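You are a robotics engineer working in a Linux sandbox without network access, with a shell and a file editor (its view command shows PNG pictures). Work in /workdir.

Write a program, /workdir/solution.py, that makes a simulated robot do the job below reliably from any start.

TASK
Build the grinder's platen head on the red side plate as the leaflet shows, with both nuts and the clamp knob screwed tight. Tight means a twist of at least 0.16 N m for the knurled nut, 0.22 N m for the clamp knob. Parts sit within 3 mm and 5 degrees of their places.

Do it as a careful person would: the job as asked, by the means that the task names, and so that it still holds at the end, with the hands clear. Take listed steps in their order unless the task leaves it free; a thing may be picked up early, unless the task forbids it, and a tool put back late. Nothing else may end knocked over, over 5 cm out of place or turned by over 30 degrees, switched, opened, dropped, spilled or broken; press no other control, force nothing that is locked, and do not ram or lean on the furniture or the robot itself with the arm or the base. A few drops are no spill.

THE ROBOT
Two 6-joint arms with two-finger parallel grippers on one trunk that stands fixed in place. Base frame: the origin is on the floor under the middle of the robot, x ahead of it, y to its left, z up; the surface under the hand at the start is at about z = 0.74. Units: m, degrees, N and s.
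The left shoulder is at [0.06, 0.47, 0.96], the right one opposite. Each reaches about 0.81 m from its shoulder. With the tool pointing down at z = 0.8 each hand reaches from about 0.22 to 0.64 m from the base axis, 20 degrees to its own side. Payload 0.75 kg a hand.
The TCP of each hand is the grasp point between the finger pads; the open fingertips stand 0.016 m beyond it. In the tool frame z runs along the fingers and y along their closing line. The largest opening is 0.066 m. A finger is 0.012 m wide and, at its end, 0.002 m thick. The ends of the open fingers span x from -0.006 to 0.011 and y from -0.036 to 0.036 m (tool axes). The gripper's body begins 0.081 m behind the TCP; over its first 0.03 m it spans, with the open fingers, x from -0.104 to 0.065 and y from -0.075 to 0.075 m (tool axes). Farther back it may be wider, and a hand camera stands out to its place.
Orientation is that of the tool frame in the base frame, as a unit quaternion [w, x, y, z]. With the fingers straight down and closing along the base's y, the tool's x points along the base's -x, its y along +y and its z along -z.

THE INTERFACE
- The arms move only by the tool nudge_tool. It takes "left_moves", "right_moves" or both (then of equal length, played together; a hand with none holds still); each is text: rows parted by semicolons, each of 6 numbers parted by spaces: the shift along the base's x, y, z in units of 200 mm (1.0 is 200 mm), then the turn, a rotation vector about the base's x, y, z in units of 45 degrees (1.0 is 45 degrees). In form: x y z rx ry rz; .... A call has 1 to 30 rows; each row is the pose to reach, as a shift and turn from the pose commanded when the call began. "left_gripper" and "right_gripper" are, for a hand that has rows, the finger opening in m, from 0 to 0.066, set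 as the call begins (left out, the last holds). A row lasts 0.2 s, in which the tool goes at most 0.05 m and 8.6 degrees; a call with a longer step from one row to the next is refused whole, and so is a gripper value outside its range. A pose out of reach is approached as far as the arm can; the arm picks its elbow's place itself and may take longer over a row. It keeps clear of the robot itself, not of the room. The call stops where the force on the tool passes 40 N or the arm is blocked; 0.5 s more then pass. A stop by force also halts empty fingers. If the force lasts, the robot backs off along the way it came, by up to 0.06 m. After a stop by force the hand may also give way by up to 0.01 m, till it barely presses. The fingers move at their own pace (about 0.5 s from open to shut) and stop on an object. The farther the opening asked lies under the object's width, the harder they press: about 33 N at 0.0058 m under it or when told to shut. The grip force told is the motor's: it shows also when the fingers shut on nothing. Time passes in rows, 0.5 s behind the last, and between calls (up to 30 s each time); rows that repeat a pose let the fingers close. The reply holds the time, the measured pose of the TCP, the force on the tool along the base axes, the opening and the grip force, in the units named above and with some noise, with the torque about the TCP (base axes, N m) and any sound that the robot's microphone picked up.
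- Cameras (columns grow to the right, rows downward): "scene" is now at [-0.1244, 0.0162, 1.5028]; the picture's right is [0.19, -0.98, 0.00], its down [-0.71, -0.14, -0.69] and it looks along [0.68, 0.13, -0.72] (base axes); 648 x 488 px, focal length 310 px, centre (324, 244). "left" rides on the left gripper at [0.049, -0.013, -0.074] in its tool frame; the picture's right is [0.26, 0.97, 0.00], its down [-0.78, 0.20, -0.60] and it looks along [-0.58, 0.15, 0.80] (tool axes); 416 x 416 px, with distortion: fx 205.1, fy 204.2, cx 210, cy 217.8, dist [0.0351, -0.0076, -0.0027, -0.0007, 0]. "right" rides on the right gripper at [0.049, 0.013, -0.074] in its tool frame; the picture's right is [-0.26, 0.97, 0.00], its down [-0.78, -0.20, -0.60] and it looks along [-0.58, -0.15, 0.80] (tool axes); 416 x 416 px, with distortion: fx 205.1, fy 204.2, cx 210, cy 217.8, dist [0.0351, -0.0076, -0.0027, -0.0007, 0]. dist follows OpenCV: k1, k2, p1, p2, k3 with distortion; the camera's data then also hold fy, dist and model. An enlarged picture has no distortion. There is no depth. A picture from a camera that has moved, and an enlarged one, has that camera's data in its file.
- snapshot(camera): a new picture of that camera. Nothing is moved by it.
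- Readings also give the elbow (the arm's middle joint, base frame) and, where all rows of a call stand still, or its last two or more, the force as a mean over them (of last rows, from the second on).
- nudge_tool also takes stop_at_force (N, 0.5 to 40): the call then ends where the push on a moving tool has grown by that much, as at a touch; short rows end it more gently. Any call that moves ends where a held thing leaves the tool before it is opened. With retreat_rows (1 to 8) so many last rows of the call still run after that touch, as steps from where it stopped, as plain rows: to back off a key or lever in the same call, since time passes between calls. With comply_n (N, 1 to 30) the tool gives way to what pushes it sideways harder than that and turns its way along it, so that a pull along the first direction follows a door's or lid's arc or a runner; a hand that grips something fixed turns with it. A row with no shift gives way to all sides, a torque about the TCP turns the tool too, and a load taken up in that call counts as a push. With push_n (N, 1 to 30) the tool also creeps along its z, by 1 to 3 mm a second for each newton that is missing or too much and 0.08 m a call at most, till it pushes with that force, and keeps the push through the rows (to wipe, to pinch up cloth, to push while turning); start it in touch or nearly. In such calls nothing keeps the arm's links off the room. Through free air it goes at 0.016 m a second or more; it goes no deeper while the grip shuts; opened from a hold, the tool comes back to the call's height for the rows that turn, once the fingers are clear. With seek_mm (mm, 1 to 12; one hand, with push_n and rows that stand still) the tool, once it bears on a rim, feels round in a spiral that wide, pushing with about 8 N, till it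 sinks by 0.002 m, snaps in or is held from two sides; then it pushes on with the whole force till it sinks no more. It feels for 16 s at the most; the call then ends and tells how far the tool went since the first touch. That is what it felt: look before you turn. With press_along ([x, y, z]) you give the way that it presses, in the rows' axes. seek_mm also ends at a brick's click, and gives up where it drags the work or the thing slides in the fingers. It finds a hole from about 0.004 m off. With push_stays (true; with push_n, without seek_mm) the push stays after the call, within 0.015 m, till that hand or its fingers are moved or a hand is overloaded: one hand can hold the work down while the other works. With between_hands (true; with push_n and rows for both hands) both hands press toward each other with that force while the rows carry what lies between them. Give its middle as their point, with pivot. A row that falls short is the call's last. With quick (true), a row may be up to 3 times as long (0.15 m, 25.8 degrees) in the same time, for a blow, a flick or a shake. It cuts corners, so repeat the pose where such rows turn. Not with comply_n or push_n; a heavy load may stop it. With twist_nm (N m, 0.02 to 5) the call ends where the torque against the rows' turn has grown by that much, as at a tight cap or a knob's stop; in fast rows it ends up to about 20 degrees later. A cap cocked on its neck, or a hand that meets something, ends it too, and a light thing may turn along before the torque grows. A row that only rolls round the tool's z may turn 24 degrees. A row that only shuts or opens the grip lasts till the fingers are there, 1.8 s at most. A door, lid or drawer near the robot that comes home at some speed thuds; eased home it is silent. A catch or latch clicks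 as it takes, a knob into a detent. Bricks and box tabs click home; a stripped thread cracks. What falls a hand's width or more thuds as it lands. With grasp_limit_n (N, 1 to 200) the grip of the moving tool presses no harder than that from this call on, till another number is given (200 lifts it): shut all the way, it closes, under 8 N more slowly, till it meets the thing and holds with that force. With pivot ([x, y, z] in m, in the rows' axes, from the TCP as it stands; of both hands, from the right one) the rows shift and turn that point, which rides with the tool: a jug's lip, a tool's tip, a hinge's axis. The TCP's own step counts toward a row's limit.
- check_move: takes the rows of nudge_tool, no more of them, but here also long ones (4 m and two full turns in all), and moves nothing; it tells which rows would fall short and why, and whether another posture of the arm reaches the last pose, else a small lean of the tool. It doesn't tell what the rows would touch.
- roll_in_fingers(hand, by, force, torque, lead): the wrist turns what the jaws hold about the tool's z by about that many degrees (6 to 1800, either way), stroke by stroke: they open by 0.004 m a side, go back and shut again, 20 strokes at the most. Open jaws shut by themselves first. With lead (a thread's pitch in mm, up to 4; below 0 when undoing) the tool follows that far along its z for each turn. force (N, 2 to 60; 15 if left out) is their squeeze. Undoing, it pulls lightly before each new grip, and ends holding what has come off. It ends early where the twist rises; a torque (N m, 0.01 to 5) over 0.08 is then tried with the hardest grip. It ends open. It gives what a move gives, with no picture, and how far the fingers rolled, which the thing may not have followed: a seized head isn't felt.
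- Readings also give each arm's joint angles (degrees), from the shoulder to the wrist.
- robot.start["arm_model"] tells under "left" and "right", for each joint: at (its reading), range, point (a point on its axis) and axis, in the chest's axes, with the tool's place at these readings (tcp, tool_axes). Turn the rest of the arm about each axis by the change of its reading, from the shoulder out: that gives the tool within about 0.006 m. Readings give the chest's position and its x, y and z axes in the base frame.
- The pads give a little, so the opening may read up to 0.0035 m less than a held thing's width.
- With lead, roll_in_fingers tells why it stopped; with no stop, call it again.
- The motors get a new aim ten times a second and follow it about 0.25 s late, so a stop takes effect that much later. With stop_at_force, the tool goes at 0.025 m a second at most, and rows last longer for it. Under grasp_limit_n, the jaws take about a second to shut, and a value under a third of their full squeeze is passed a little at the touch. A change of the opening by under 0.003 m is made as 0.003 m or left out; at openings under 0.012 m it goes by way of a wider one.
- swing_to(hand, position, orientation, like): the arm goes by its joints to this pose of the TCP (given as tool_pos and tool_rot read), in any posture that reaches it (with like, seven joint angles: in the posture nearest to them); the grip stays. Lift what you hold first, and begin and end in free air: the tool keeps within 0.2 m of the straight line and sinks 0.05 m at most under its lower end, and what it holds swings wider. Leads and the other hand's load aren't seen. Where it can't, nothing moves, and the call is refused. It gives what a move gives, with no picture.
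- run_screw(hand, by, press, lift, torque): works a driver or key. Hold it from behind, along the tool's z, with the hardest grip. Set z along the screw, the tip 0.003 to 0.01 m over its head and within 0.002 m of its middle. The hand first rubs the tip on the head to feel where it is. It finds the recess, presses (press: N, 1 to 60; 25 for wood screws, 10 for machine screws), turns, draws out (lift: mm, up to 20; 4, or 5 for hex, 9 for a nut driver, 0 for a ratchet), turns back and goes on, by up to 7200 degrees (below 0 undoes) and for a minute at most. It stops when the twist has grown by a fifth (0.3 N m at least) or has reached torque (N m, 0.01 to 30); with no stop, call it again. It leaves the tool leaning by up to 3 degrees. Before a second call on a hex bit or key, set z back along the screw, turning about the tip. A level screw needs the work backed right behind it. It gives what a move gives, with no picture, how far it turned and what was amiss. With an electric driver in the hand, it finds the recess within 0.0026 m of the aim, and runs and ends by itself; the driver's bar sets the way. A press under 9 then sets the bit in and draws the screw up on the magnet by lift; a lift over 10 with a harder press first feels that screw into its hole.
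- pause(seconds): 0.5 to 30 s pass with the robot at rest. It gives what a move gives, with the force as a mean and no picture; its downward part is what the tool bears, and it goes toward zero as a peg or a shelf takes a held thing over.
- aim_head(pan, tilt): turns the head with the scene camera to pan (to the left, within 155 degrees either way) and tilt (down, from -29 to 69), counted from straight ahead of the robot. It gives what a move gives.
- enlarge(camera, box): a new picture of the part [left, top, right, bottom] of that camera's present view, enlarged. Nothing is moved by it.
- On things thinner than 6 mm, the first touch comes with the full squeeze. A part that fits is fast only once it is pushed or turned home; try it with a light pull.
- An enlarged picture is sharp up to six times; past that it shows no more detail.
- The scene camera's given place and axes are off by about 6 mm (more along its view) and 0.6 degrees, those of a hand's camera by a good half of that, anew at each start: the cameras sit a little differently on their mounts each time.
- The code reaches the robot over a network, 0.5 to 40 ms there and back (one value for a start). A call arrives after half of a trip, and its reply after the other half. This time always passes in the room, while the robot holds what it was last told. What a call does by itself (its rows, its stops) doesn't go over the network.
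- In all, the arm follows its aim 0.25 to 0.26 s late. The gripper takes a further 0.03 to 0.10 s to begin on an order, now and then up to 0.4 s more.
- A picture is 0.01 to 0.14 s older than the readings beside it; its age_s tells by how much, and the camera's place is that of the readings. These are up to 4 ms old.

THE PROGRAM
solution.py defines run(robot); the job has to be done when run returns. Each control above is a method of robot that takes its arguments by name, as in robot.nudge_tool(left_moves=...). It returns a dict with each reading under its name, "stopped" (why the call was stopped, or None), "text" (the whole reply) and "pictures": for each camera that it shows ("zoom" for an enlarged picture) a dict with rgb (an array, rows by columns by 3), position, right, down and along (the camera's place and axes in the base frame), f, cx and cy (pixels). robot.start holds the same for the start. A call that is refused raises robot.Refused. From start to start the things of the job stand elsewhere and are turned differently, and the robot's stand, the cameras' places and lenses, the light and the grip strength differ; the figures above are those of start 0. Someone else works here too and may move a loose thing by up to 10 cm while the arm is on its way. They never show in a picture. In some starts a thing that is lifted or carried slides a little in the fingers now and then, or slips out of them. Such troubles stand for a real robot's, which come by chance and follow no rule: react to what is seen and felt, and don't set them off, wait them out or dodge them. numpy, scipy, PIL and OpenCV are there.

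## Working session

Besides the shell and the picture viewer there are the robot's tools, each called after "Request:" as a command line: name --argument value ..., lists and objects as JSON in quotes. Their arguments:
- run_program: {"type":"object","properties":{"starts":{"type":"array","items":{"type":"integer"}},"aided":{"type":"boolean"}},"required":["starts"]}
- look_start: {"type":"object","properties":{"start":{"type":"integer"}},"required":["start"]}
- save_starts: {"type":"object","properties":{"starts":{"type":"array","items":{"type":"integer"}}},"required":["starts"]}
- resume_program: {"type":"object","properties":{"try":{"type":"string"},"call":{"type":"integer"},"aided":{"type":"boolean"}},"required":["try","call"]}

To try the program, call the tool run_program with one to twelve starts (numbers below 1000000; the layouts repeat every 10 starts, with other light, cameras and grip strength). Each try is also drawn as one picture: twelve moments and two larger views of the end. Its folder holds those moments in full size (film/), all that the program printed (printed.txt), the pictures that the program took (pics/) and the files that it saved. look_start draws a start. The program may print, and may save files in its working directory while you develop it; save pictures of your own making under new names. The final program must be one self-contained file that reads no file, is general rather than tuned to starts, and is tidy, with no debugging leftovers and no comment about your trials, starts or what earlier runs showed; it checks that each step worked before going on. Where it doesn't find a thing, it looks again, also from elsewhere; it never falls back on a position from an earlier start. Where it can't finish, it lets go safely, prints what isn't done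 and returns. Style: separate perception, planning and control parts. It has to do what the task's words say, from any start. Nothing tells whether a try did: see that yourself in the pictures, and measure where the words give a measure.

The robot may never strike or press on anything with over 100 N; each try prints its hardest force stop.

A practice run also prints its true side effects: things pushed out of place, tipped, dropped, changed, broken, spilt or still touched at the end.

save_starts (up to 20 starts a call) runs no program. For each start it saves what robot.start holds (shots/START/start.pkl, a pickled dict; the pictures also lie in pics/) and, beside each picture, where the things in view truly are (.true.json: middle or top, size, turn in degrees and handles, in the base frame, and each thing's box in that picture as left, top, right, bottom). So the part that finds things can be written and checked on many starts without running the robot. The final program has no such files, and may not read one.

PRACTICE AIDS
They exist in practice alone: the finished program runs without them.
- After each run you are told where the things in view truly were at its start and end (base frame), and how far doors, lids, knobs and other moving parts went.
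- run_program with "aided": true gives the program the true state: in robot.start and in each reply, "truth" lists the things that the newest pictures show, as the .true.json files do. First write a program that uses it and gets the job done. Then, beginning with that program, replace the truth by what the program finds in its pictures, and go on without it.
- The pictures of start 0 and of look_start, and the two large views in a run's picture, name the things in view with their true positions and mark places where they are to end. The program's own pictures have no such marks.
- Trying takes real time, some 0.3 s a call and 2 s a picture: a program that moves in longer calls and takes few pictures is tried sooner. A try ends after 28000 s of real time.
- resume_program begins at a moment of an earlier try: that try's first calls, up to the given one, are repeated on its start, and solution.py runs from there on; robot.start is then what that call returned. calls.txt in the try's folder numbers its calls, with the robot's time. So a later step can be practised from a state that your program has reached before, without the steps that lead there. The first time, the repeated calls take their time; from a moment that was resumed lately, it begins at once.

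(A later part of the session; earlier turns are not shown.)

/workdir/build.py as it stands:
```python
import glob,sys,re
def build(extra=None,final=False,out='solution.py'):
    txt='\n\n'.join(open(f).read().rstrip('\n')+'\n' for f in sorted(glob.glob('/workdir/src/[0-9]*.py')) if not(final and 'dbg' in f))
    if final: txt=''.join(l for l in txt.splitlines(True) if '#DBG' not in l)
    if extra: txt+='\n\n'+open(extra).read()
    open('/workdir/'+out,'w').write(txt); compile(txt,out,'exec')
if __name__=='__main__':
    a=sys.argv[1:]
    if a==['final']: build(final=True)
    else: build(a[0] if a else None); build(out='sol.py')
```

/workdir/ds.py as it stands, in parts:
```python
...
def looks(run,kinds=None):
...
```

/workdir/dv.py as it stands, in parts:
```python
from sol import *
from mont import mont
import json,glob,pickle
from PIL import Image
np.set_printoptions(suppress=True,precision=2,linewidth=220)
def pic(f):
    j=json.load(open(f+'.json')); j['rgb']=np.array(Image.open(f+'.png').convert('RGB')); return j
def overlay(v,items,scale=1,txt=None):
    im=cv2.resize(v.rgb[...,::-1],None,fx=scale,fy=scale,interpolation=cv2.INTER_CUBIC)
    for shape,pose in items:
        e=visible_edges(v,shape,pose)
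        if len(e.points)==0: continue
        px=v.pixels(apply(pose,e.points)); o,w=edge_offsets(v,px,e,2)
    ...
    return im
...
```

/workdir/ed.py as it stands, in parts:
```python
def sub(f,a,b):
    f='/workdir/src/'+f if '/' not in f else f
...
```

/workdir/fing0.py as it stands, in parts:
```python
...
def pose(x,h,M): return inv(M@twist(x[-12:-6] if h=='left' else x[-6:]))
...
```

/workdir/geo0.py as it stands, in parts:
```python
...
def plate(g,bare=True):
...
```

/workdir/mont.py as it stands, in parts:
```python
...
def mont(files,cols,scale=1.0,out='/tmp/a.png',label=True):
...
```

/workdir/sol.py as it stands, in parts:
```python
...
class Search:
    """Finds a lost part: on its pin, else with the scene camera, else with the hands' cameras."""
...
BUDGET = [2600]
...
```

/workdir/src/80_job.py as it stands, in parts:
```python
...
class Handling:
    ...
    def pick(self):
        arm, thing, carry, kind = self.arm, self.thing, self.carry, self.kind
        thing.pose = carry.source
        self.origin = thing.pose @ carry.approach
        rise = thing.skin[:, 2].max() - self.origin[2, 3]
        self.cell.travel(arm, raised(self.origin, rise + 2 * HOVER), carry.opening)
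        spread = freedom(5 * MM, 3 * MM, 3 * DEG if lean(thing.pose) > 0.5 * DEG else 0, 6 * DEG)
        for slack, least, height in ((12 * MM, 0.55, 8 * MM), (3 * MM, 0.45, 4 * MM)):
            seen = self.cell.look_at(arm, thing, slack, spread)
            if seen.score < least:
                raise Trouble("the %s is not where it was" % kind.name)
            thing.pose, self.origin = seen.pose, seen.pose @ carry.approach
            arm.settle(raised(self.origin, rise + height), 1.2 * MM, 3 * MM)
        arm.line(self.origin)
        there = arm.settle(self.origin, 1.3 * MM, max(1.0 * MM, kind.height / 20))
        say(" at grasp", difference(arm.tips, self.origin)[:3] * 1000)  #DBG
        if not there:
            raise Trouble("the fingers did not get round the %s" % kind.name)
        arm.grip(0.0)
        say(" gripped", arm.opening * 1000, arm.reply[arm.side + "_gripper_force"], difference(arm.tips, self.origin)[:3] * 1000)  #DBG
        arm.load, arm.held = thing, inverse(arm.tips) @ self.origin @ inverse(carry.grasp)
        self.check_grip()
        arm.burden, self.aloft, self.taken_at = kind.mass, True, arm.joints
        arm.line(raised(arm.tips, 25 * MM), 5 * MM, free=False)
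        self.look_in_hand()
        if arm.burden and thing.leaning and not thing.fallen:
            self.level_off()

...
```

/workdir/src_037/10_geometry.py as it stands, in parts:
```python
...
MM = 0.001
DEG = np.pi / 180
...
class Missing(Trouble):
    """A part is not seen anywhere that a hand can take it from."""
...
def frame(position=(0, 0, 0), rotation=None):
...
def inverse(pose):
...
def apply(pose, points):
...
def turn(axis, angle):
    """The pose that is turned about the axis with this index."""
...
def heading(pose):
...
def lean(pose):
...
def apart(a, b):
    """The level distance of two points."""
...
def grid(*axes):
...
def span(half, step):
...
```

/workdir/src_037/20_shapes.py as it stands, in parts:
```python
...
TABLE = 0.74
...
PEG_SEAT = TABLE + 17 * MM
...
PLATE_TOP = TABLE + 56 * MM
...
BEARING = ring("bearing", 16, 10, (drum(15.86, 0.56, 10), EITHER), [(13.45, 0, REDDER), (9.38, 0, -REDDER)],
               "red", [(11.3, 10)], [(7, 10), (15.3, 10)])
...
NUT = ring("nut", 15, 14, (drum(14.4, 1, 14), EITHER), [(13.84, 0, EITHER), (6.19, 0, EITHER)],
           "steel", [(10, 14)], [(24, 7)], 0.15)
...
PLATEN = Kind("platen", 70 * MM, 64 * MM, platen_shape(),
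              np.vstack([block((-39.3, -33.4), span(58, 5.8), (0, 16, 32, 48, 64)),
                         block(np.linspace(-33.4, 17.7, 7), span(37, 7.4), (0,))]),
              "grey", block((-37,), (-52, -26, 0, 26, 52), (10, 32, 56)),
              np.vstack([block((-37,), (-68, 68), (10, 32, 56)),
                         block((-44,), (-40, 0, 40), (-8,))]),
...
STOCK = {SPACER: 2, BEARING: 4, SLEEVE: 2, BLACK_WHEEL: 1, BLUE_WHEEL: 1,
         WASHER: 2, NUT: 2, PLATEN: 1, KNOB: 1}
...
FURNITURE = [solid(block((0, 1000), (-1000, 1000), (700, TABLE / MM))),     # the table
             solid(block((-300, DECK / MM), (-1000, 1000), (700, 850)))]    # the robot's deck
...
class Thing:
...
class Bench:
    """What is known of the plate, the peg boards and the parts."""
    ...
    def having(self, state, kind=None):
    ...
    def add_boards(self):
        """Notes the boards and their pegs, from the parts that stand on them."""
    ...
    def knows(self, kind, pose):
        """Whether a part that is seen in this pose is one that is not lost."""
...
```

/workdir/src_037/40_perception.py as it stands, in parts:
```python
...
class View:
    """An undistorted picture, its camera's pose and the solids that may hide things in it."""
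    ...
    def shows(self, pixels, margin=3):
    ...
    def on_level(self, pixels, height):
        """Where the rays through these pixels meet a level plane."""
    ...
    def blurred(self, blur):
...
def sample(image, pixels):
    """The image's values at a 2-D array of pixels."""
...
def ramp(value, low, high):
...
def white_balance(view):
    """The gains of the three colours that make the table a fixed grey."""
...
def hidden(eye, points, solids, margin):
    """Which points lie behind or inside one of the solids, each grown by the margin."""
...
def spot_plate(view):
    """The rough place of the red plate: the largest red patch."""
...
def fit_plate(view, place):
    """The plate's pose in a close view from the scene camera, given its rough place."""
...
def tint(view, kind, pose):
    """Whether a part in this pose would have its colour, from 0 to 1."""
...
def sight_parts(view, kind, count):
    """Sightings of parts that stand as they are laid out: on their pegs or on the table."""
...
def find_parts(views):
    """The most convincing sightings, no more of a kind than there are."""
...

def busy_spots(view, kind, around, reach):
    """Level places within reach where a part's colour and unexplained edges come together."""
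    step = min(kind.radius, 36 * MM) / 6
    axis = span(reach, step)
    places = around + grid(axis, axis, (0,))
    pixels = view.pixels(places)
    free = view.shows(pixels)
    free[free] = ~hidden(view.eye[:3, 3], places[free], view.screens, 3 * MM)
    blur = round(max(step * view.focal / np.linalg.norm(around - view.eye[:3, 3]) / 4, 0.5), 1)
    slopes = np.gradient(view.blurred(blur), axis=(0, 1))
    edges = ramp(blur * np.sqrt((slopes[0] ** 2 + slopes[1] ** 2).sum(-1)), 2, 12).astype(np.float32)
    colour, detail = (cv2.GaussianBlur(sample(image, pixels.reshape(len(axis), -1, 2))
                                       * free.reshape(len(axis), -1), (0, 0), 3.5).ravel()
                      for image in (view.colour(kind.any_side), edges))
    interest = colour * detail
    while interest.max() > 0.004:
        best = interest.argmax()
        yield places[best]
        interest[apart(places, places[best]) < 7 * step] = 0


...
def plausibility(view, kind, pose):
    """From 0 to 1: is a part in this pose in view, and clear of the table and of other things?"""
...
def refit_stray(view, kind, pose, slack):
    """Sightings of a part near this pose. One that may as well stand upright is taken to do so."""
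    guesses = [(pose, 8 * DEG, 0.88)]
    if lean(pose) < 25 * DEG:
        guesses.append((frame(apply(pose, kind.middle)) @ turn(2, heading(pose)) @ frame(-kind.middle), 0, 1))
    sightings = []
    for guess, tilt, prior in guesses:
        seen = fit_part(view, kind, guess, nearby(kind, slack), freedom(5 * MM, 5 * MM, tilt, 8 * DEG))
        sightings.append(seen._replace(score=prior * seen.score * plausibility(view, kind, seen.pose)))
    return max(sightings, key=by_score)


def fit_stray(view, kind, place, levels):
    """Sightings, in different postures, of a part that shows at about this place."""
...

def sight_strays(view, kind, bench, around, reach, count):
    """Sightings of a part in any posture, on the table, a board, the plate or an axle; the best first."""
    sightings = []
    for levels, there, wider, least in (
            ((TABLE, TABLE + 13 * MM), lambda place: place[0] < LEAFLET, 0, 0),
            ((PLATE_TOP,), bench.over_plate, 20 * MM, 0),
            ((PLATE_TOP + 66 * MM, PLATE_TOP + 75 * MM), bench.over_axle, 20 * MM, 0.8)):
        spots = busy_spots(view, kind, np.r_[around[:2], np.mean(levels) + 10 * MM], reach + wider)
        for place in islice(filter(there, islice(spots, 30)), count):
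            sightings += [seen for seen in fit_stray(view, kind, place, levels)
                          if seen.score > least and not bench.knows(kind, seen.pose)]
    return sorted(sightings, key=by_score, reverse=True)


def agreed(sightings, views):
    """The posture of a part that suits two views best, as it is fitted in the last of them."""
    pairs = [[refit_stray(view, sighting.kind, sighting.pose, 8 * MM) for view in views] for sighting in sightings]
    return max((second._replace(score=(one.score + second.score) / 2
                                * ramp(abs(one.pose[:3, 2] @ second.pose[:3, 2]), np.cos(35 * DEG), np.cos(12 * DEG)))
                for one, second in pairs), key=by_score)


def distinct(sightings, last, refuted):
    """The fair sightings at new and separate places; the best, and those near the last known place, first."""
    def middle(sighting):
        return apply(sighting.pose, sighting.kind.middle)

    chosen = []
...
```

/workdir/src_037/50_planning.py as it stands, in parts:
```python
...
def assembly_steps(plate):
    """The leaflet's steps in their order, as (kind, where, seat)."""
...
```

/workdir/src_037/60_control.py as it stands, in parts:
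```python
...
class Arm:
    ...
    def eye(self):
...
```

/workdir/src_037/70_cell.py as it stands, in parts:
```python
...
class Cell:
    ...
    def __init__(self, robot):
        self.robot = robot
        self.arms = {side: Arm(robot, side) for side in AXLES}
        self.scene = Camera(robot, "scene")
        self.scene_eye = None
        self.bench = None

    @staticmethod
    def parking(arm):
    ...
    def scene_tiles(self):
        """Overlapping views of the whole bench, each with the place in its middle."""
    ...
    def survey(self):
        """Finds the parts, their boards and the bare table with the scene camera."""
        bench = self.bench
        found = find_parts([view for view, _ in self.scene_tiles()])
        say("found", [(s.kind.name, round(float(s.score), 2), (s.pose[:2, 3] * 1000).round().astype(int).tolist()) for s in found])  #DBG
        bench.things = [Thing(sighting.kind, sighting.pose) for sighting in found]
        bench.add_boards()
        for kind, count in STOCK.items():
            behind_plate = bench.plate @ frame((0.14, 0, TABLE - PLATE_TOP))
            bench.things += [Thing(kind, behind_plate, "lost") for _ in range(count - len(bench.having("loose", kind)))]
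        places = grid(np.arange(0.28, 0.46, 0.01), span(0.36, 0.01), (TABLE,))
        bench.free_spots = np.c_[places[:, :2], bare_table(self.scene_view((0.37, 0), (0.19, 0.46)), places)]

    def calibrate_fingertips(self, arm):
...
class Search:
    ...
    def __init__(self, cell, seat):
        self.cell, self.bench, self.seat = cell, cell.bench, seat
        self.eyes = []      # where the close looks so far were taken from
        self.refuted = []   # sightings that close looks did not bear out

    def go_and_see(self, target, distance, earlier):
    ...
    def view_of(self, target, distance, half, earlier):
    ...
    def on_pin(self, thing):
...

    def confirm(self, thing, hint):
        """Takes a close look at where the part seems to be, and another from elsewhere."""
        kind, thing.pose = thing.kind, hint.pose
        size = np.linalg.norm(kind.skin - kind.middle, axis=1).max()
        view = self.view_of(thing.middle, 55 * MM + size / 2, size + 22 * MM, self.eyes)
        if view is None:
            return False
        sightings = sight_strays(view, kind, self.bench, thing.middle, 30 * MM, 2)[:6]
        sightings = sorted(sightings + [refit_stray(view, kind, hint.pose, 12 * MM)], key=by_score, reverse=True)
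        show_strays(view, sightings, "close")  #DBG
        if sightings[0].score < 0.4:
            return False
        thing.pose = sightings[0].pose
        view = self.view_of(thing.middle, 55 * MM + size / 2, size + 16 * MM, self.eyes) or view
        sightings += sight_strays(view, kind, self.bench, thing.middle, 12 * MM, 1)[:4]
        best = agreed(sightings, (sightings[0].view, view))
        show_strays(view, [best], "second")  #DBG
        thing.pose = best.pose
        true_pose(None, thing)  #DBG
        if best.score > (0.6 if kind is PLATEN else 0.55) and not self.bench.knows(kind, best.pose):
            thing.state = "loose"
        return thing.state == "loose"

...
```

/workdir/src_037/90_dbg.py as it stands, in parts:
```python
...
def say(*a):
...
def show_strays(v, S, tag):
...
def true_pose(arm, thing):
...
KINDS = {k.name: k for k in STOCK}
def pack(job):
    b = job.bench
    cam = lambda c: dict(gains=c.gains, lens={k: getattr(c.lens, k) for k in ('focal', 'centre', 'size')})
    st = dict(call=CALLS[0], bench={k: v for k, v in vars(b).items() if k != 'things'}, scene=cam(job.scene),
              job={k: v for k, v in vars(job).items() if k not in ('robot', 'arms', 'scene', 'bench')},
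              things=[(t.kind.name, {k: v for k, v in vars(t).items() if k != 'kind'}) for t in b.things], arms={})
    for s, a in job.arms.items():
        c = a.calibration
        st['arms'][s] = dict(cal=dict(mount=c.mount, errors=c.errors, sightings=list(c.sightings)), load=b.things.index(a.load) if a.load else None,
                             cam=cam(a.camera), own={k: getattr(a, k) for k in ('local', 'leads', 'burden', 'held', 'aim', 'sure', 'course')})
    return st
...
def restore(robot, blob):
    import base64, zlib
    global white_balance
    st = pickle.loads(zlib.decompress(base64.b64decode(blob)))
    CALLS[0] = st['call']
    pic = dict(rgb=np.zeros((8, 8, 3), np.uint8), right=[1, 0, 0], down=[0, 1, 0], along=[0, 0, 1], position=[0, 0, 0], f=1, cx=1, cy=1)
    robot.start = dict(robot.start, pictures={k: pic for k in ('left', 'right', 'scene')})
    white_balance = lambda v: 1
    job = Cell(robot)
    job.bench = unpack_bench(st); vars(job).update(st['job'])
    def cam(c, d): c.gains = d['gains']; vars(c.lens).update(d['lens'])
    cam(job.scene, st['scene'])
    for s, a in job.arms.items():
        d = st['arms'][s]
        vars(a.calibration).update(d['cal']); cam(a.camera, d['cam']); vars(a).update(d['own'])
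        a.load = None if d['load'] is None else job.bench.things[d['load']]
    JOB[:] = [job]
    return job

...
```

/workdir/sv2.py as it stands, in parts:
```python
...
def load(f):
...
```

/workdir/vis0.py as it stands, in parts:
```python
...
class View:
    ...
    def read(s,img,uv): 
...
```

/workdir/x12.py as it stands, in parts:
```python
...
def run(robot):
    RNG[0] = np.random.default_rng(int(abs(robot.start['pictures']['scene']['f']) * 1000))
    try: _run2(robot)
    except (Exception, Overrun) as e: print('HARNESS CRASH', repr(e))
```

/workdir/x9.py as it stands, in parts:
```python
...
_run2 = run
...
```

View /tmp/a.png

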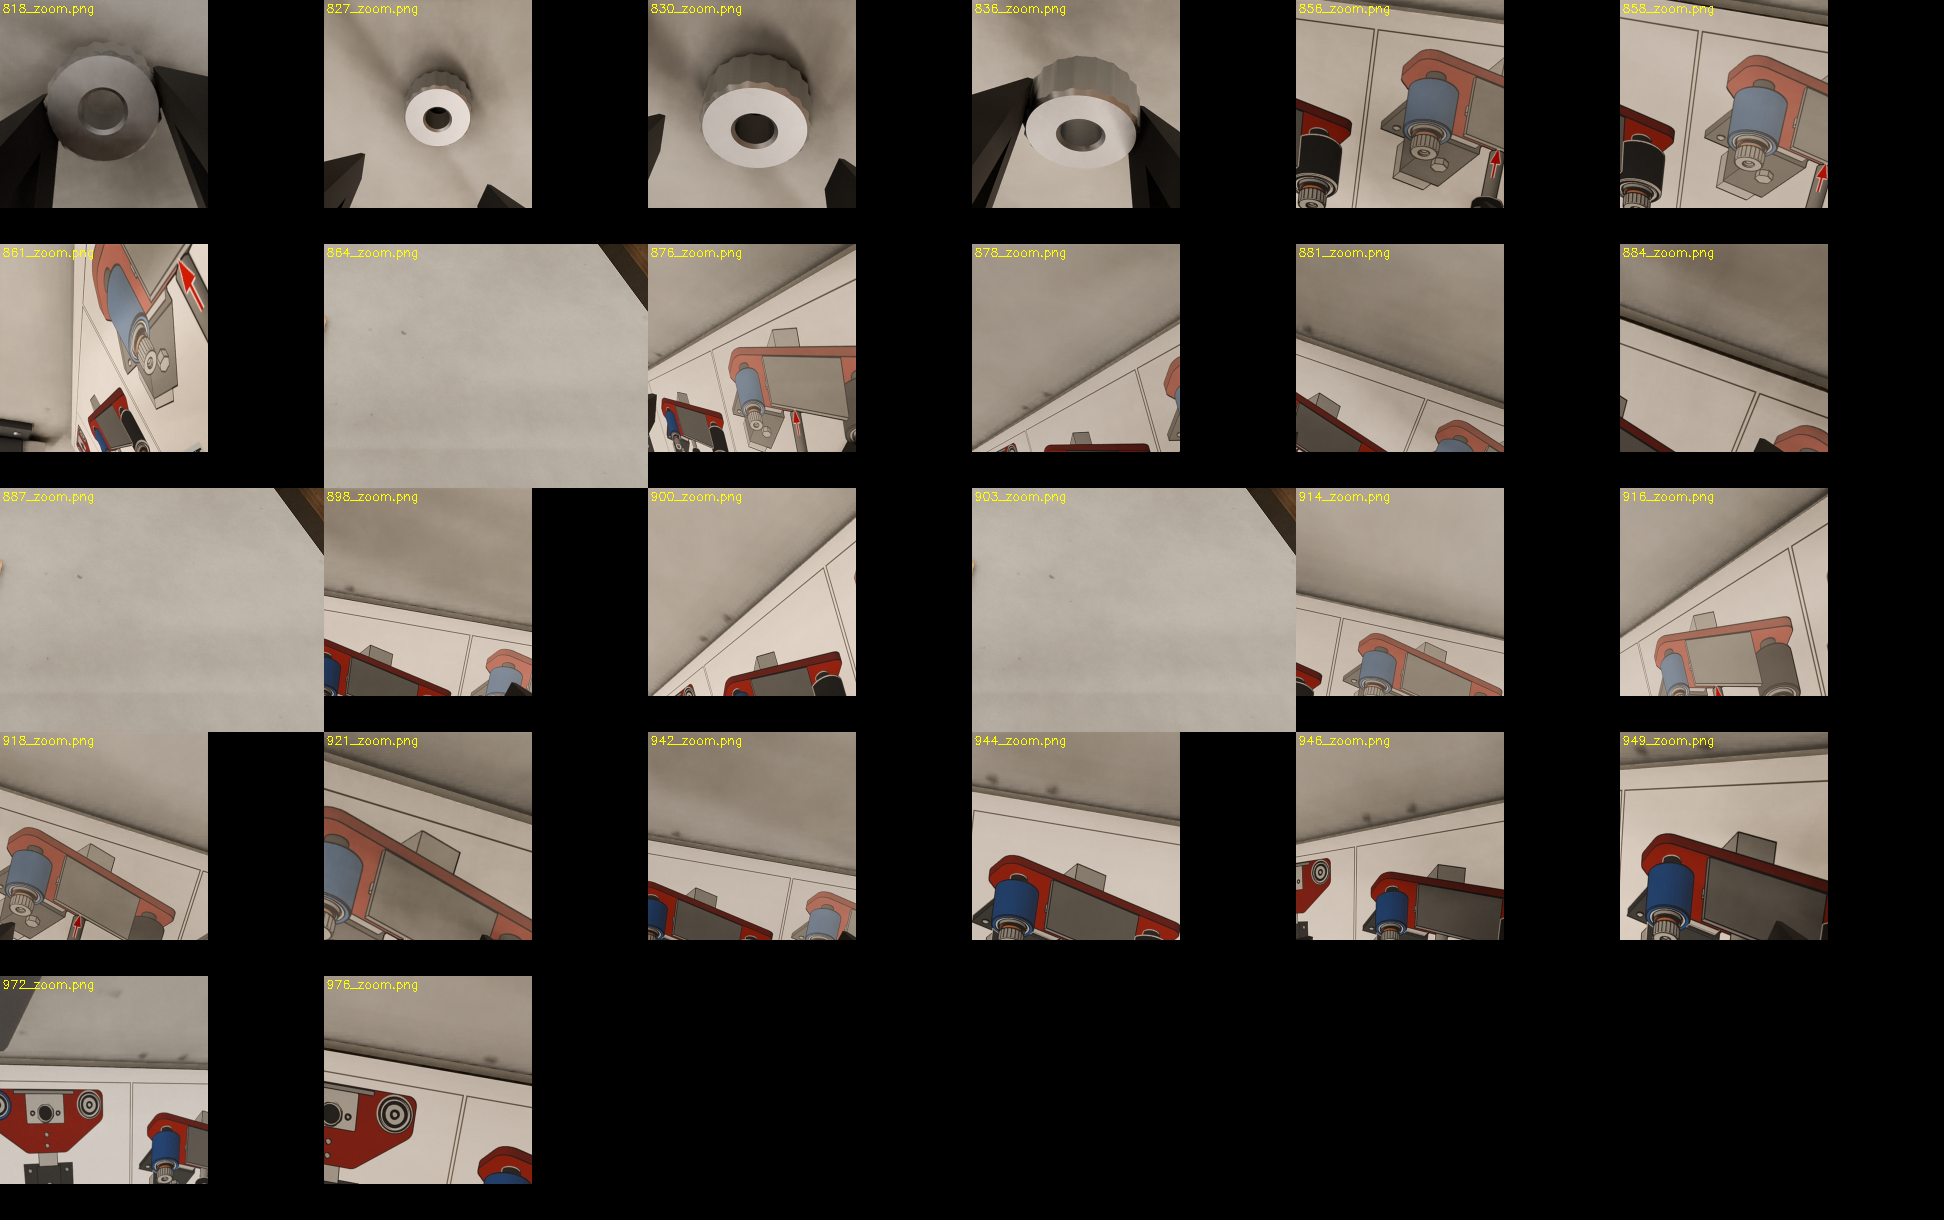

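```bash
cd /workdir; python3 build.py >/dev/null; cat > f1.py <<'E'
from dv import *
import sys
def ray(f):
    v=View(pic(f)); d=np.r_[((v.size-1)/2-v.centre)/v.focal,1]@v.eye[:3,:3].T
    return v.eye[:3,3],d/np.linalg.norm(d)
for n in (818,827,830,836,856,858,861,876,878,881,884,898,900,914,916,918,921,942,944,946,949,972,976):
    o,d=ray('runs/037_start701/pics/%d_zoom'%n)
    print(n,o*1e3,d,'hits table at',(o+d*(0.755-o[2])/d[2])*1e3)
E
python3 f1.py;  cd runs/037_start701/pics; python3 ../../../mont.py /tmp/a.png 3 0.6 $(for n in 846 847 848 851 852 853; do echo ${n}_zoom.png; done)
```

```text
818 [264.7 -20.7 862.1] [ 0.27  0.04 -0.96] hits table at [295.17 -16.26 755.  ]
827 [323.4  35.4 861.6] [-0.26 -0.41 -0.88] hits table at [291.93 -14.45 755.  ]
830 [326.4  35.6 834.4] [-0.33 -0.5  -0.8 ] hits table at [294.1  -13.97 755.  ]
836 [326.4  34.4 841.4] [-0.39 -0.56 -0.73] hits table at [280.56 -31.63 755.  ]
856 [576.4 190.1 859.6] [ 0.76  0.22 -0.61] hits table at [705.54 226.72 755.  ]
858 [532.8 180.5 832.1] [ 0.9   0.19 -0.39] hits table at [712.24 218.58 755.  ]
861 [646.4 314.1 837.1] [ 0.36 -0.74 -0.57] hits table at [698.37 206.97 755.  ]
876 [617.9 340.3 817.4] [ 0.65 -0.62 -0.44] hits table at [711.51 251.92 755.  ]
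878 [609.1 290.5 847.7] [ 0.56 -0.57 -0.61] hits table at [694.07 204.13 755.  ]
881 [605.2 178.  843.8] [ 0.74  0.08 -0.67] hits table at [702.52 188.9  755.  ]
884 [594.4 178.9 802. ] [ 0.91  0.09 -0.41] hits table at [698.69 189.17 755.  ]
898 [571.4 148.8 856.9] [ 0.78  0.18 -0.6 ] hits table at [704.82 180.02 755.  ]
900 [613.  298.4 888.9] [ 0.5  -0.56 -0.66] hits table at [714.03 186.14 755.  ]
914 [583.7 202.1 931. ] [ 0.54  0.18 -0.82] hits table at [700.06 240.5  755.  ]
916 [613.7 362.1 851.3] [ 0.6  -0.5  -0.63] hits table at [705.07 285.33 755.  ]
918 [617.3 239.9 864.3] [ 0.64  0.19 -0.75] hits table at [710.83 267.2  755.  ]
921 [609.1 233.6 835.4] [ 0.79  0.22 -0.57] hits table at [719.91 263.87 755.  ]
942 [561.7 148.6 867. ] [ 0.78  0.16 -0.6 ] hits table at [706.63 179.11 755.  ]
944 [567.2 127.7 899.3] [ 0.77  0.13 -0.62] hits table at [747.86 158.69 755.  ]
946 [626.9 177.6 866.8] [ 0.69 -0.22 -0.69] hits table at [738.23 142.37 755.  ]
949 [628.8 192.1 846.4] [ 0.81 -0.23 -0.54] hits table at [765.16 152.75 755.  ]
972 [554.8 -48.2 900.1] [ 0.65  0.51 -0.56] hits table at [723.18  85.15 755.  ]
976 [550.2  76.  846.2] [ 0.9   0.07 -0.42] hits table at [746.81  91.49 755.  ]
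```

View /tmp/a.png

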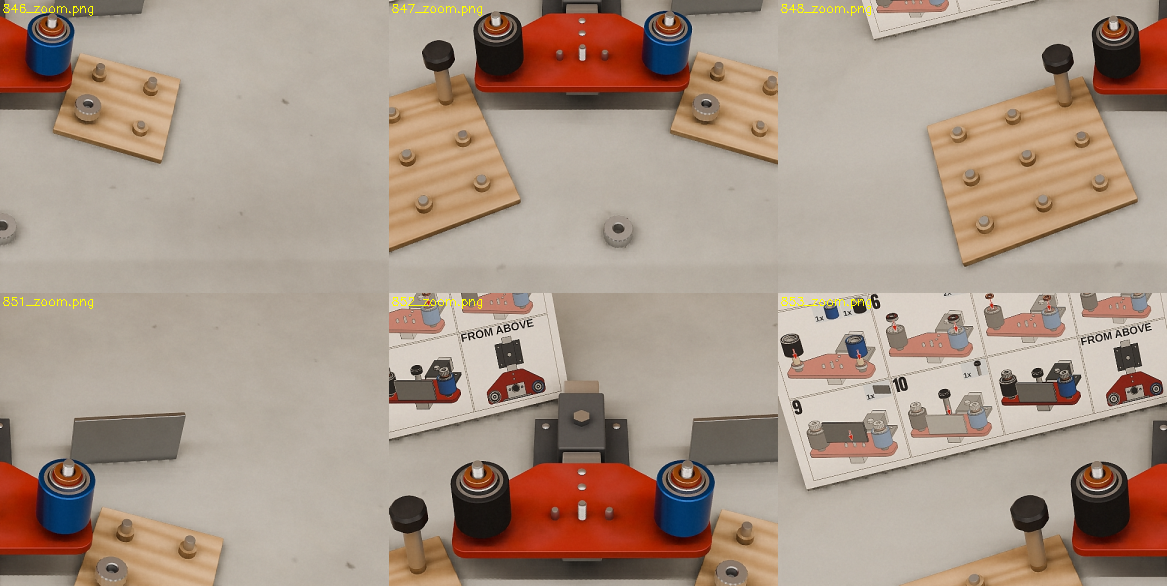

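```bash
cd /workdir; cat > f2.py <<'E'
from dv import *
import sys,os
def scene_pics(run):
    fs=sorted(glob.glob('runs/%s/pics/*_zoom.json'%run),key=lambda f:int(os.path.basename(f).split('_')[0]))
    out=[]
    for f in fs:
        j=json.load(open(f))
        if j['position'][2]>1.3: out.append((f[:-5],(j['f'],j['cx'],j['cy'])))
    return out
if __name__=='__main__':
    ims=[]
    for run,ks in (('037_start701',(2,3,7,8)),('037_start707',(3,4))):
        S=scene_pics(run); base=S[2:12]; later=S[13:]
        print(run,[os.path.basename(f) for f,_ in base],len(later)/10)
        grp=later[-30:-20] if '701' in run else later[-10:]
        g=white_balance(View(pic('runs/%s/pics/000_scene'%run)))
        for k in ks:
            a,b=View(pic(base[k][0]),g),View(pic(grp[k][0]),g); assert base[k][1]==grp[k][1]
            d=np.abs(np.log(a.blurred(1.5)+25)-np.log(b.blurred(1.5)+25)).max(-1)
            print(k,np.percentile(d,[50,80,90,99]),a.image.mean(),b.image.mean())
            ims+=[b.rgb[...,::-1].copy(),cv2.cvtColor(np.clip(d*1000,0,255).astype(np.uint8),cv2.COLOR_GRAY2BGR)]
    mont(ims,4,0.5)
E
python3 f2.py; cat x9.py
```

```text
037_start701 ['007_zoom', '008_zoom', '009_zoom', '010_zoom', '011_zoom', '012_zoom', '013_zoom', '014_zoom', '015_zoom', '016_zoom'] 9.0
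2 [0.01 0.09 0.31 1.56] 140.31262 139.45354
3 [0.01 0.09 0.22 1.27] 154.53653 156.58727
7 [0.02 0.28 0.73 1.68] 127.06327 123.06184
8 [0.09 0.46 0.65 1.38] 154.18793 150.94417
037_start707 ['007_zoom', '008_zoom', '009_zoom', '010_zoom', '011_zoom', '012_zoom', '013_zoom', '014_zoom', '015_zoom', '016_zoom'] 4.0
3 [0.01 0.04 0.13 1.2 ] 140.90988 140.75621
4 [0.01 0.02 0.03 0.53] 154.52563 156.25662
# recovery practice: let parts go on their way, then see whether the job gets them back
RNG = [None]; ARMED = [0]; RATE = 0.5; LATE = 0.45
def report(cell, kind, tag):
    cell.scene.photo(None)
    say(tag, kind.name, [(t['centre'], t['tilt'], t['yaw']) for t in TRUTH.get('now', []) if NAMES.get(t['name']) is kind and min(apart(t['centre'], apply(cell.bench.plate, a)) for a in AXLES.values()) > 0.02])
_carry_over = Handling.carry_over
def carry_over(self, height):
    rng, arm = RNG[0], self.arm
    if not (ARMED[0] and rng.random() < RATE): return _carry_over(self, height)
    ARMED[0] -= 1
    points = np.vstack([hand_points(arm.opening), apply(arm.held, self.kind.skin)])
    arm.local = np.eye(4)
    way = route(arm.calibration, self.cell.bench.obstacles(arm.load), points, arm.tips, self.hand_at(height), arm.burden > 0)
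    cut = int(rng.integers(7, max(len(way) - 2, 8))) if rng.random() < LATE else int(rng.integers(2, 6))
    cut = min(cut, len(way) - 2)
    arm.follow(way[:cut], free=False)
    say('DROP', self.kind.name, 'cut', cut, 'of', len(way), 'at', (arm.tips @ arm.held)[:3, 3] * 1000)
    arm.burden = 0.0
    arm.follow(way[cut:cut + 1], free=False, opening=min(arm.opening + 0.012, WIDEST))
    self.cell.robot.pause(seconds=1.5)
    arm.grip(0.0)
    report(self.cell, self.kind, 'LANDED')
    raise Stopped('injected')
Handling.carry_over = carry_over
def screw(self, height):
    self.carry = self.carry._replace(goal=raised(self.carry.goal, height))
    self.seat = self.seat._replace(pose=raised(self.seat.pose, height))
Handling.screw = screw
def assemble(cell):
    dead = set()
    for kind, where, seat in assembly_steps(cell.bench.plate):
        key = where if 'axle' in where else 'stud'
        if key in dead: continue
        checkpoint(cell, kind.name.replace(' ', ''))
        ARMED[0] = 1
        try:
            bring(cell, kind, seat)
            say('RESULT ok' if not ARMED[0] else 'PLAIN ok', kind.name)
        except Trouble as trouble:
            say('RESULT FAILED', kind.name, trouble)
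            print('FAILED', kind.name, where, trouble)
            dead.add(key)
            with suppress(Trouble):
                cell.park(); report(cell, kind, 'LEFT')
            cell.bench.things = [t for t in cell.bench.things if t.state != 'lost']
    return []
_run2 = run
def run(robot):
    RNG[0] = np.random.default_rng(int(abs(robot.start['pictures']['scene']['f']) * 1000))
    _run2(robot)
```

View /tmp/a.png

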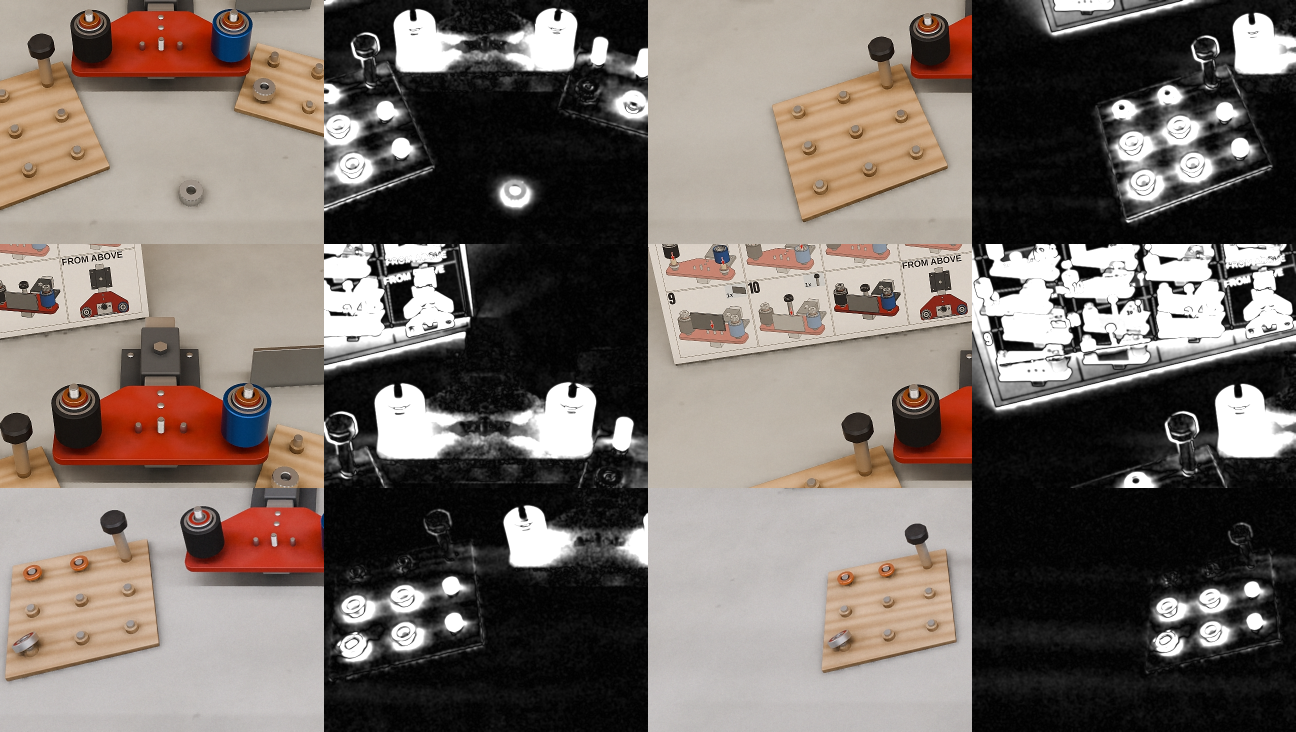

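```bash
cd /workdir; cat > /tmp/e3.py <<'E'
import sys; sys.path.insert(0,'/workdir')
from ed import sub
P='src/40_perception.py'
sub(P,'''def busy_spots(view, kind, around, reach):''','''def shades(view):
    """A picture at half its size, on a scale on which equal steps are equal changes of light."""
    return np.log(cv2.pyrDown(view.image) + 25)


class Changes:
    """Rules out the places that the scene camera shows just as they were at the survey.

    The homes, where parts of the kind that is looked for stood at that time, are spared.
    """

    def __init__(self, earlier, views, homes):
        self.views, self.homes, self.maps = views, homes, []
        for old, view in zip(earlier, views):
            changed = cv2.blur(ramp(np.abs(shades(view) - old).max(-1), 0.05, 0.13), (5, 5)) > 0.5
            self.maps.append(cv2.dilate(np.float32(changed), cv2.getStructuringElement(cv2.MORPH_ELLIPSE, (17, 17))))

    def allow(self, place):
        eye, screens = self.views[0].eye[:3, 3], self.views[0].screens + FURNITURE[1:]
        if any(apart(place, home) < 30 * MM for home in self.homes) or hidden(eye, place[None], screens, 4 * MM)[0]:
            return True
        pixels = [view.pixels(place) for view in self.views]
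        return all(sample(changed, pixel[None, None] / 2)[0, 0] > 0.5
                   for view, changed, pixel in zip(self.views, self.maps, pixels) if view.shows(pixel, 20))


def busy_spots(view, kind, around, reach):''')
sub(P,'''        sightings.append(seen._replace(score=prior * seen.score * plausibility(view, kind, seen.pose)))
''','''        weight = prior * plausibility(view, kind, seen.pose)
        sightings.append(seen._replace(score=weight * seen.score, quality=weight * seen.quality))
''')
sub(P,'''def sight_strays(view, kind, bench, around, reach, count):''','''def sight_strays(view, kind, bench, changes, around, reach, count):''')
sub(P,'''        for place in islice(filter(there, islice(spots, 30)), count):
            sightings += [seen for seen in fit_stray(view, kind, place, levels)
                          if seen.score > least and not bench.knows(kind, seen.pose)]
''','''        for place in islice(filter(changes.allow, filter(there, islice(spots, 60))), count):
            sightings += [seen for seen in fit_stray(view, kind, place, levels) if seen.score > least
                          and not bench.knows(kind, seen.pose) and changes.allow(apply(seen.pose, kind.middle))]
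''')
sub(P,'''    """The posture of a part that suits two views best, as it is fitted in the last of them."""
    pairs = [[refit_stray(view, sighting.kind, sighting.pose, 8 * MM) for view in views] for sighting in sightings]
    return max((second._replace(score=(one.score + second.score) / 2
                                * ramp(abs(one.pose[:3, 2] @ second.pose[:3, 2]), np.cos(35 * DEG), np.cos(12 * DEG)))
                for one, second in pairs), key=by_score)
''','''    """The posture of a part that suits two views best, as it is fitted in the last of them.

    Its colour has to show in only one of them, as the other may see it edge on.
    """
    results = []
    for kind, pose, *_ in sightings:
        one, other = (refit_stray(view, kind, pose, 8 * MM) for view in views)
        alike = ramp(abs(one.pose[:3, 2] @ other.pose[:3, 2]), np.cos(35 * DEG), np.cos(12 * DEG))
        colour = max(tint(seen.view, kind, seen.pose) for seen in (one, other))
        results.append(other._replace(score=(one.quality + other.quality) / 2 * alike * colour))
    return max(results, key=by_score)
''')
C='src/70_cell.py'
sub(C,'''        self.scene_eye = None
''','''        self.scene_eye = None
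        self.surveyed = []      # the shades of the survey's views
        self.homes = {}         # where the parts of each kind stood at the survey
''')
sub(C,'''        found = find_parts([view for view, _ in self.scene_tiles()])
''','''        views = [view for view, _ in self.scene_tiles()]
        found, self.surveyed = find_parts(views), [shades(view) for view in views]
''')
sub(C,'''        for kind, count in STOCK.items():
            behind_plate = bench.plate @ frame((0.14, 0, TABLE - PLATE_TOP))
            bench.things += [Thing(kind, behind_plate, "lost") for _ in range(count - len(bench.having("loose", kind)))]
''','''        behind_plate = bench.plate @ frame((0.14, 0, TABLE - PLATE_TOP))
        for kind, count in STOCK.items():
            self.homes[kind] = [thing.middle for thing in bench.having("loose", kind)]
            bench.things += [Thing(kind, behind_plate, "lost") for _ in range(count - len(self.homes[kind]))]
''')
sub(C,'''        self.refuted = []   # sightings that close looks did not bear out
''','''        self.changes = None
''')
sub(C,'''    def confirm(self, thing, hint):
        """Takes a close look at where the part seems to be, and another from elsewhere."""''','''    def strays(self, view, kind, around, reach, count):
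        return sight_strays(view, kind, self.bench, self.changes, around, reach, count)

    def confirm(self, thing, hint):
        """Takes a close look at where the part seems to be, and one or two more from elsewhere."""''')
s=open(C).read()
a=s.index("        sightings = sight_strays(view, kind, self.bench, thing.middle, 30 * MM, 2)[:6]")
s=s[:a]+'''        sightings = self.strays(view, kind, thing.middle, 30 * MM, 2)[:6]
        sightings = sorted(sightings + [refit_stray(view, kind, hint.pose, 12 * MM)], key=by_score, reverse=True)
        show_strays(view, sightings, "close")  #DBG
        thing.pose = sightings[0].pose
        for least in (0.4, 0.65):
            other = sightings[0].score > least and self.view_of(thing.middle, distance, size + 16 * MM, self.eyes)
            if not other:
                break
            best = agreed(sightings + self.strays(other, kind, thing.middle, 12 * MM, 1)[:4], (view, other))
            show_strays(other, [best], "second")  #DBG
            true_pose(None, replace(thing, pose=best.pose))  #DBG
            if best.score > (0.6 if kind is PLATEN else 0.55) and not self.bench.knows(kind, best.pose):
                thing.pose, thing.state = best.pose, "loose"
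                return True
        return False

    def hints(self, kind, last, refuted):
        """Sightings of what may be the part, from ever wider looks."""
        tiles, homes = self.cell.scene_tiles(), self.cell.homes[kind]
        self.changes = Changes(self.cell.surveyed if len(homes) == STOCK[kind] else [],
                               [view for view, _ in tiles], homes)
        sightings = [sighting for view, middle in tiles for sighting in self.strays(view, kind, middle, 0.2, 3)]
        if kind is PLATEN:
            sightings += [sighting for view, _ in tiles for sighting in sight_parts(view, kind, 2)]
        yield from distinct(sightings, last, refuted)[:3]
        places = grid(np.arange(0.31, 0.72, 0.135), span(0.54, 0.18), (PEG_SEAT,))
        for place in [np.r_[last[:2], PEG_SEAT], *sorted(places, key=lambda place: apart(place, last))]:
            view = self.view_of(place, 0.14, 0.11, [])
            if view:
                sightings = self.strays(view, kind, place, 0.14, 3)
                show_strays(view, sightings, "wide")  #DBG
                yield from distinct(sightings, last, refuted)[:2]

    def find(self, thing):
        guess, refuted = thing.pose, []
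        near_pin = apart(thing.place, self.seat.pose[:3, 3]) < 40 * MM
        if near_pin and self.on_pin(thing):
            return
        thing.pose = guess
        for hint in islice(self.hints(thing.kind, guess[:3, 3], refuted), 12):
            say(" hint", float(hint.score), hint.pose[:3, 3] * 1000, lean(hint.pose) / DEG)  #DBG
            if self.confirm(thing, hint):
                return
            refuted.append(hint)
            thing.pose = guess
        if not self.on_pin(thing):
            thing.pose = guess
            raise Missing("the %s is not found" % thing.kind.name)
'''
open(C,'w').write(s)
sub(C,'''        view = self.view_of(thing.middle, 55 * MM + size / 2, size + 22 * MM, self.eyes)
''','''        distance = 55 * MM + size / 2
        view = self.view_of(thing.middle, distance, size + 22 * MM, self.eyes)
''')
sub('src/80_job.py','''            if seen.score < least:
''','''            if (seen.quality if thing.leaning else seen.score) < least:
''')
sub('src/90_dbg.py',"job={k: v for k, v in vars(job).items() if k not in ('robot', 'arms', 'scene', 'bench')},","job={k: v for k, v in vars(job).items() if k not in ('robot', 'arms', 'scene', 'bench', 'surveyed', 'homes')}, homes={k.name: v for k, v in job.homes.items()},")
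sub('src/90_dbg.py',"vars(job).update(st['job'])","vars(job).update(st['job']); job.homes = {KINDS[k]: v for k, v in st['homes'].items()}")
E
python3 /tmp/e3.py; python3 build.py; cat > f3.py <<'E'
from f2 import *
import time
def bench_of(run,fitted):
    S=scene_pics(run); g=white_balance(View(pic('runs/%s/pics/000_scene'%run)))
    wide,view=View(pic(S[0][0]),g),View(pic(S[1][0]),g)
    fit=fit_plate(view,next(spot_plate(wide))); origin=view.on_level(view.pixels(fit.pose[:3,3]),PLATE_TOP)
    b=Bench(frame(origin)@turn(2,heading(fit.pose))); eye=b.plate@inverse(fit.pose)@view.eye
    def tiles(fs):
        V=[View(pic(f),g) for f,_ in fs]
        for v in V: v.eye,v.screens=eye,b.screens()
        return V
    V=tiles(S[2:12]); found=find_parts(V); b.things=[Thing(s.kind,s.pose) for s in found]; b.add_boards()
    homes={k:[t.middle for t in b.having('loose',k)] for k in STOCK}
    for kind,where,seat in assembly_steps(b.plate)[:fitted]:
        t=b.having('loose',kind)[0]; t.pose,t.state=seat.pose,'fitted'
    return b,homes,[shades(v) for v in V],tiles,S[13:],g
if __name__=='__main__':
  for run,fitted,kind,near,first_pic in (('037_start701',12,NUT,(0.439,-0.195,0),845),('037_start707',9,BEARING,(0.365,0.399,0),511)):
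    b,homes,old,tiles,later,g=bench_of(run,fitted)
    t=min(b.having('loose',kind),key=lambda t:apart(t.place,near)); t.state='lost'
    k=[int(os.path.basename(f).split('_')[0]) for f,_ in later].index(first_pic)
    V=tiles(later[k:k+10]); mids=grid((0.41,0.64),span(0.44,0.22))
    for earlier in ([],old):
        t0=time.time(); ch=Changes(earlier,V,homes[kind])
        S=[s for v,m in zip(V,mids) for s in sight_strays(v,kind,b,ch,m,0.2,3)]
        print(run,len(earlier),'%.0fs'%(time.time()-t0),[(round(float(s.score),2),(s.pose[:3,3]*1e3).round().tolist(),int(lean(s.pose)/DEG)) for s in distinct(S,np.array([0.3,0,0]) if kind is NUT else np.array(near),[])[:6]])
    if kind is NUT: mont([np.uint8(V[k].rgb[...,::-1]*(0.4+0.6*cv2.resize(ch.maps[k],(648,488))[...,None])) for k in (1,2,3,6,7,8)],3,0.6)
E
python3 f3.py
```

```text
037_start701 0 36s [(0.83, [463.0, 91.0, 872.0], 0), (0.88, [694.0, 230.0, 760.0], 92), (0.84, [643.0, 334.0, 764.0], 90), (0.76, [600.0, -170.0, 760.0], 46), (0.79, [584.0, 323.0, 764.0], 43), (0.77, [704.0, 71.0, 750.0], 0)]
037_start701 10 31s [(0.94, [296.0, -33.0, 756.0], 0), (0.83, [463.0, 91.0, 872.0], 0), (0.5, [312.0, 71.0, 759.0], 50), (0.51, [295.0, 122.0, 746.0], 34), (0.52, [408.0, -216.0, 772.0], 91), (0.55, [494.0, -224.0, 750.0], 47)]
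037_start707 0 27s [(0.81, [449.0, 190.0, 876.0], 0), (0.47, [350.0, 412.0, 751.0], 39)]
037_start707 10 26s [(0.81, [449.0, 190.0, 876.0], 0), (0.47, [350.0, 412.0, 751.0], 39)]
```

View /tmp/a.png

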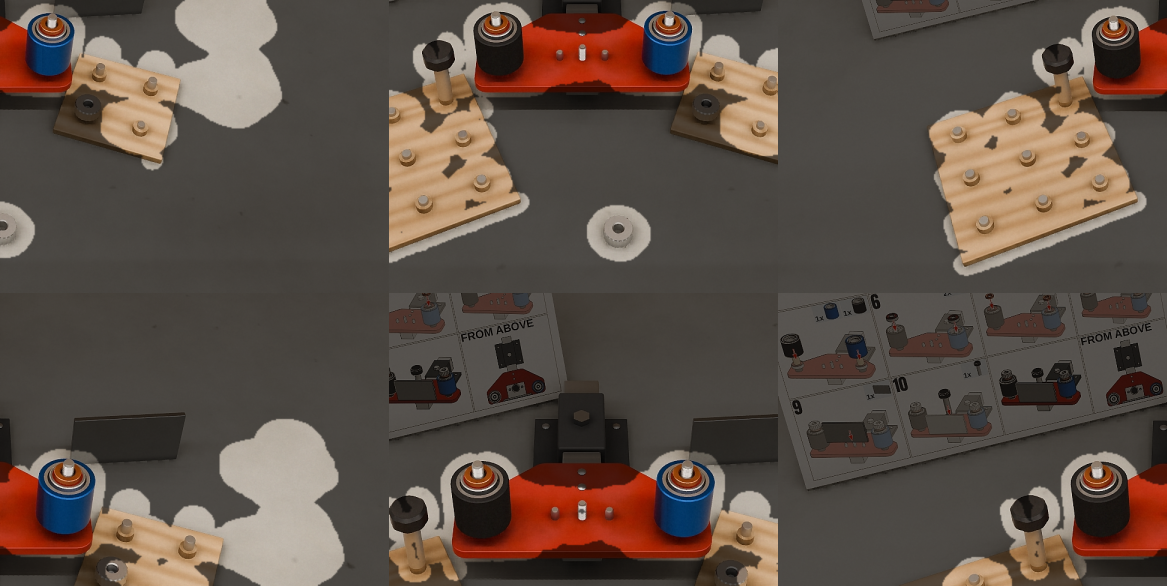

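```bash
cd /workdir; python3 - <<'E'
s=open('x9.py').read()
s=s.replace("    _run2(robot)\n","    try: _run2(robot)\n    except (Exception, Overrun) as e: print('HARNESS CRASH', repr(e)[:200])\n").replace("RATE = 0.5; LATE = 0.45","RATE = 0.5; LATE = 0.4; BUDGET[0] = 1900")
open('x9.py','w').write(s)
s=open('src/80_job.py').read()
E
cat >> x9.py <<'E'
import builtins
def print(*a):
    if not str(a[0]).startswith('Trouble'): builtins.print(*a)
E
python3 build.py x9.py; cat > f4.py <<'E'
from f3 import *
b,homes,old,tiles,later,g=bench_of('037_start701',12)
t=min(b.having('loose',NUT),key=lambda t:apart(t.place,(0.439,-0.195,0))); t.state='lost'
k=[int(os.path.basename(f).split('_')[0]) for f,_ in later].index(845)
V=tiles(later[k:k+10]); mids=grid((0.41,0.64),span(0.44,0.22))
class C: pass
c=C(); c.bench=b; c.homes=homes; c.surveyed=old; c.scene_tiles=lambda:list(zip(V,mids))
import sol; os.chdir('/tmp')
S=Search(c,assembly_steps(b.plate)[12][2]); S.view_of=lambda *a:V[2]
t.pose=frame((0.3,0,0.757)); S.find(t); print(t.state,t.place)
E
python3 f4.py
```

```text
loose [ 0.3  -0.03  0.76]
```

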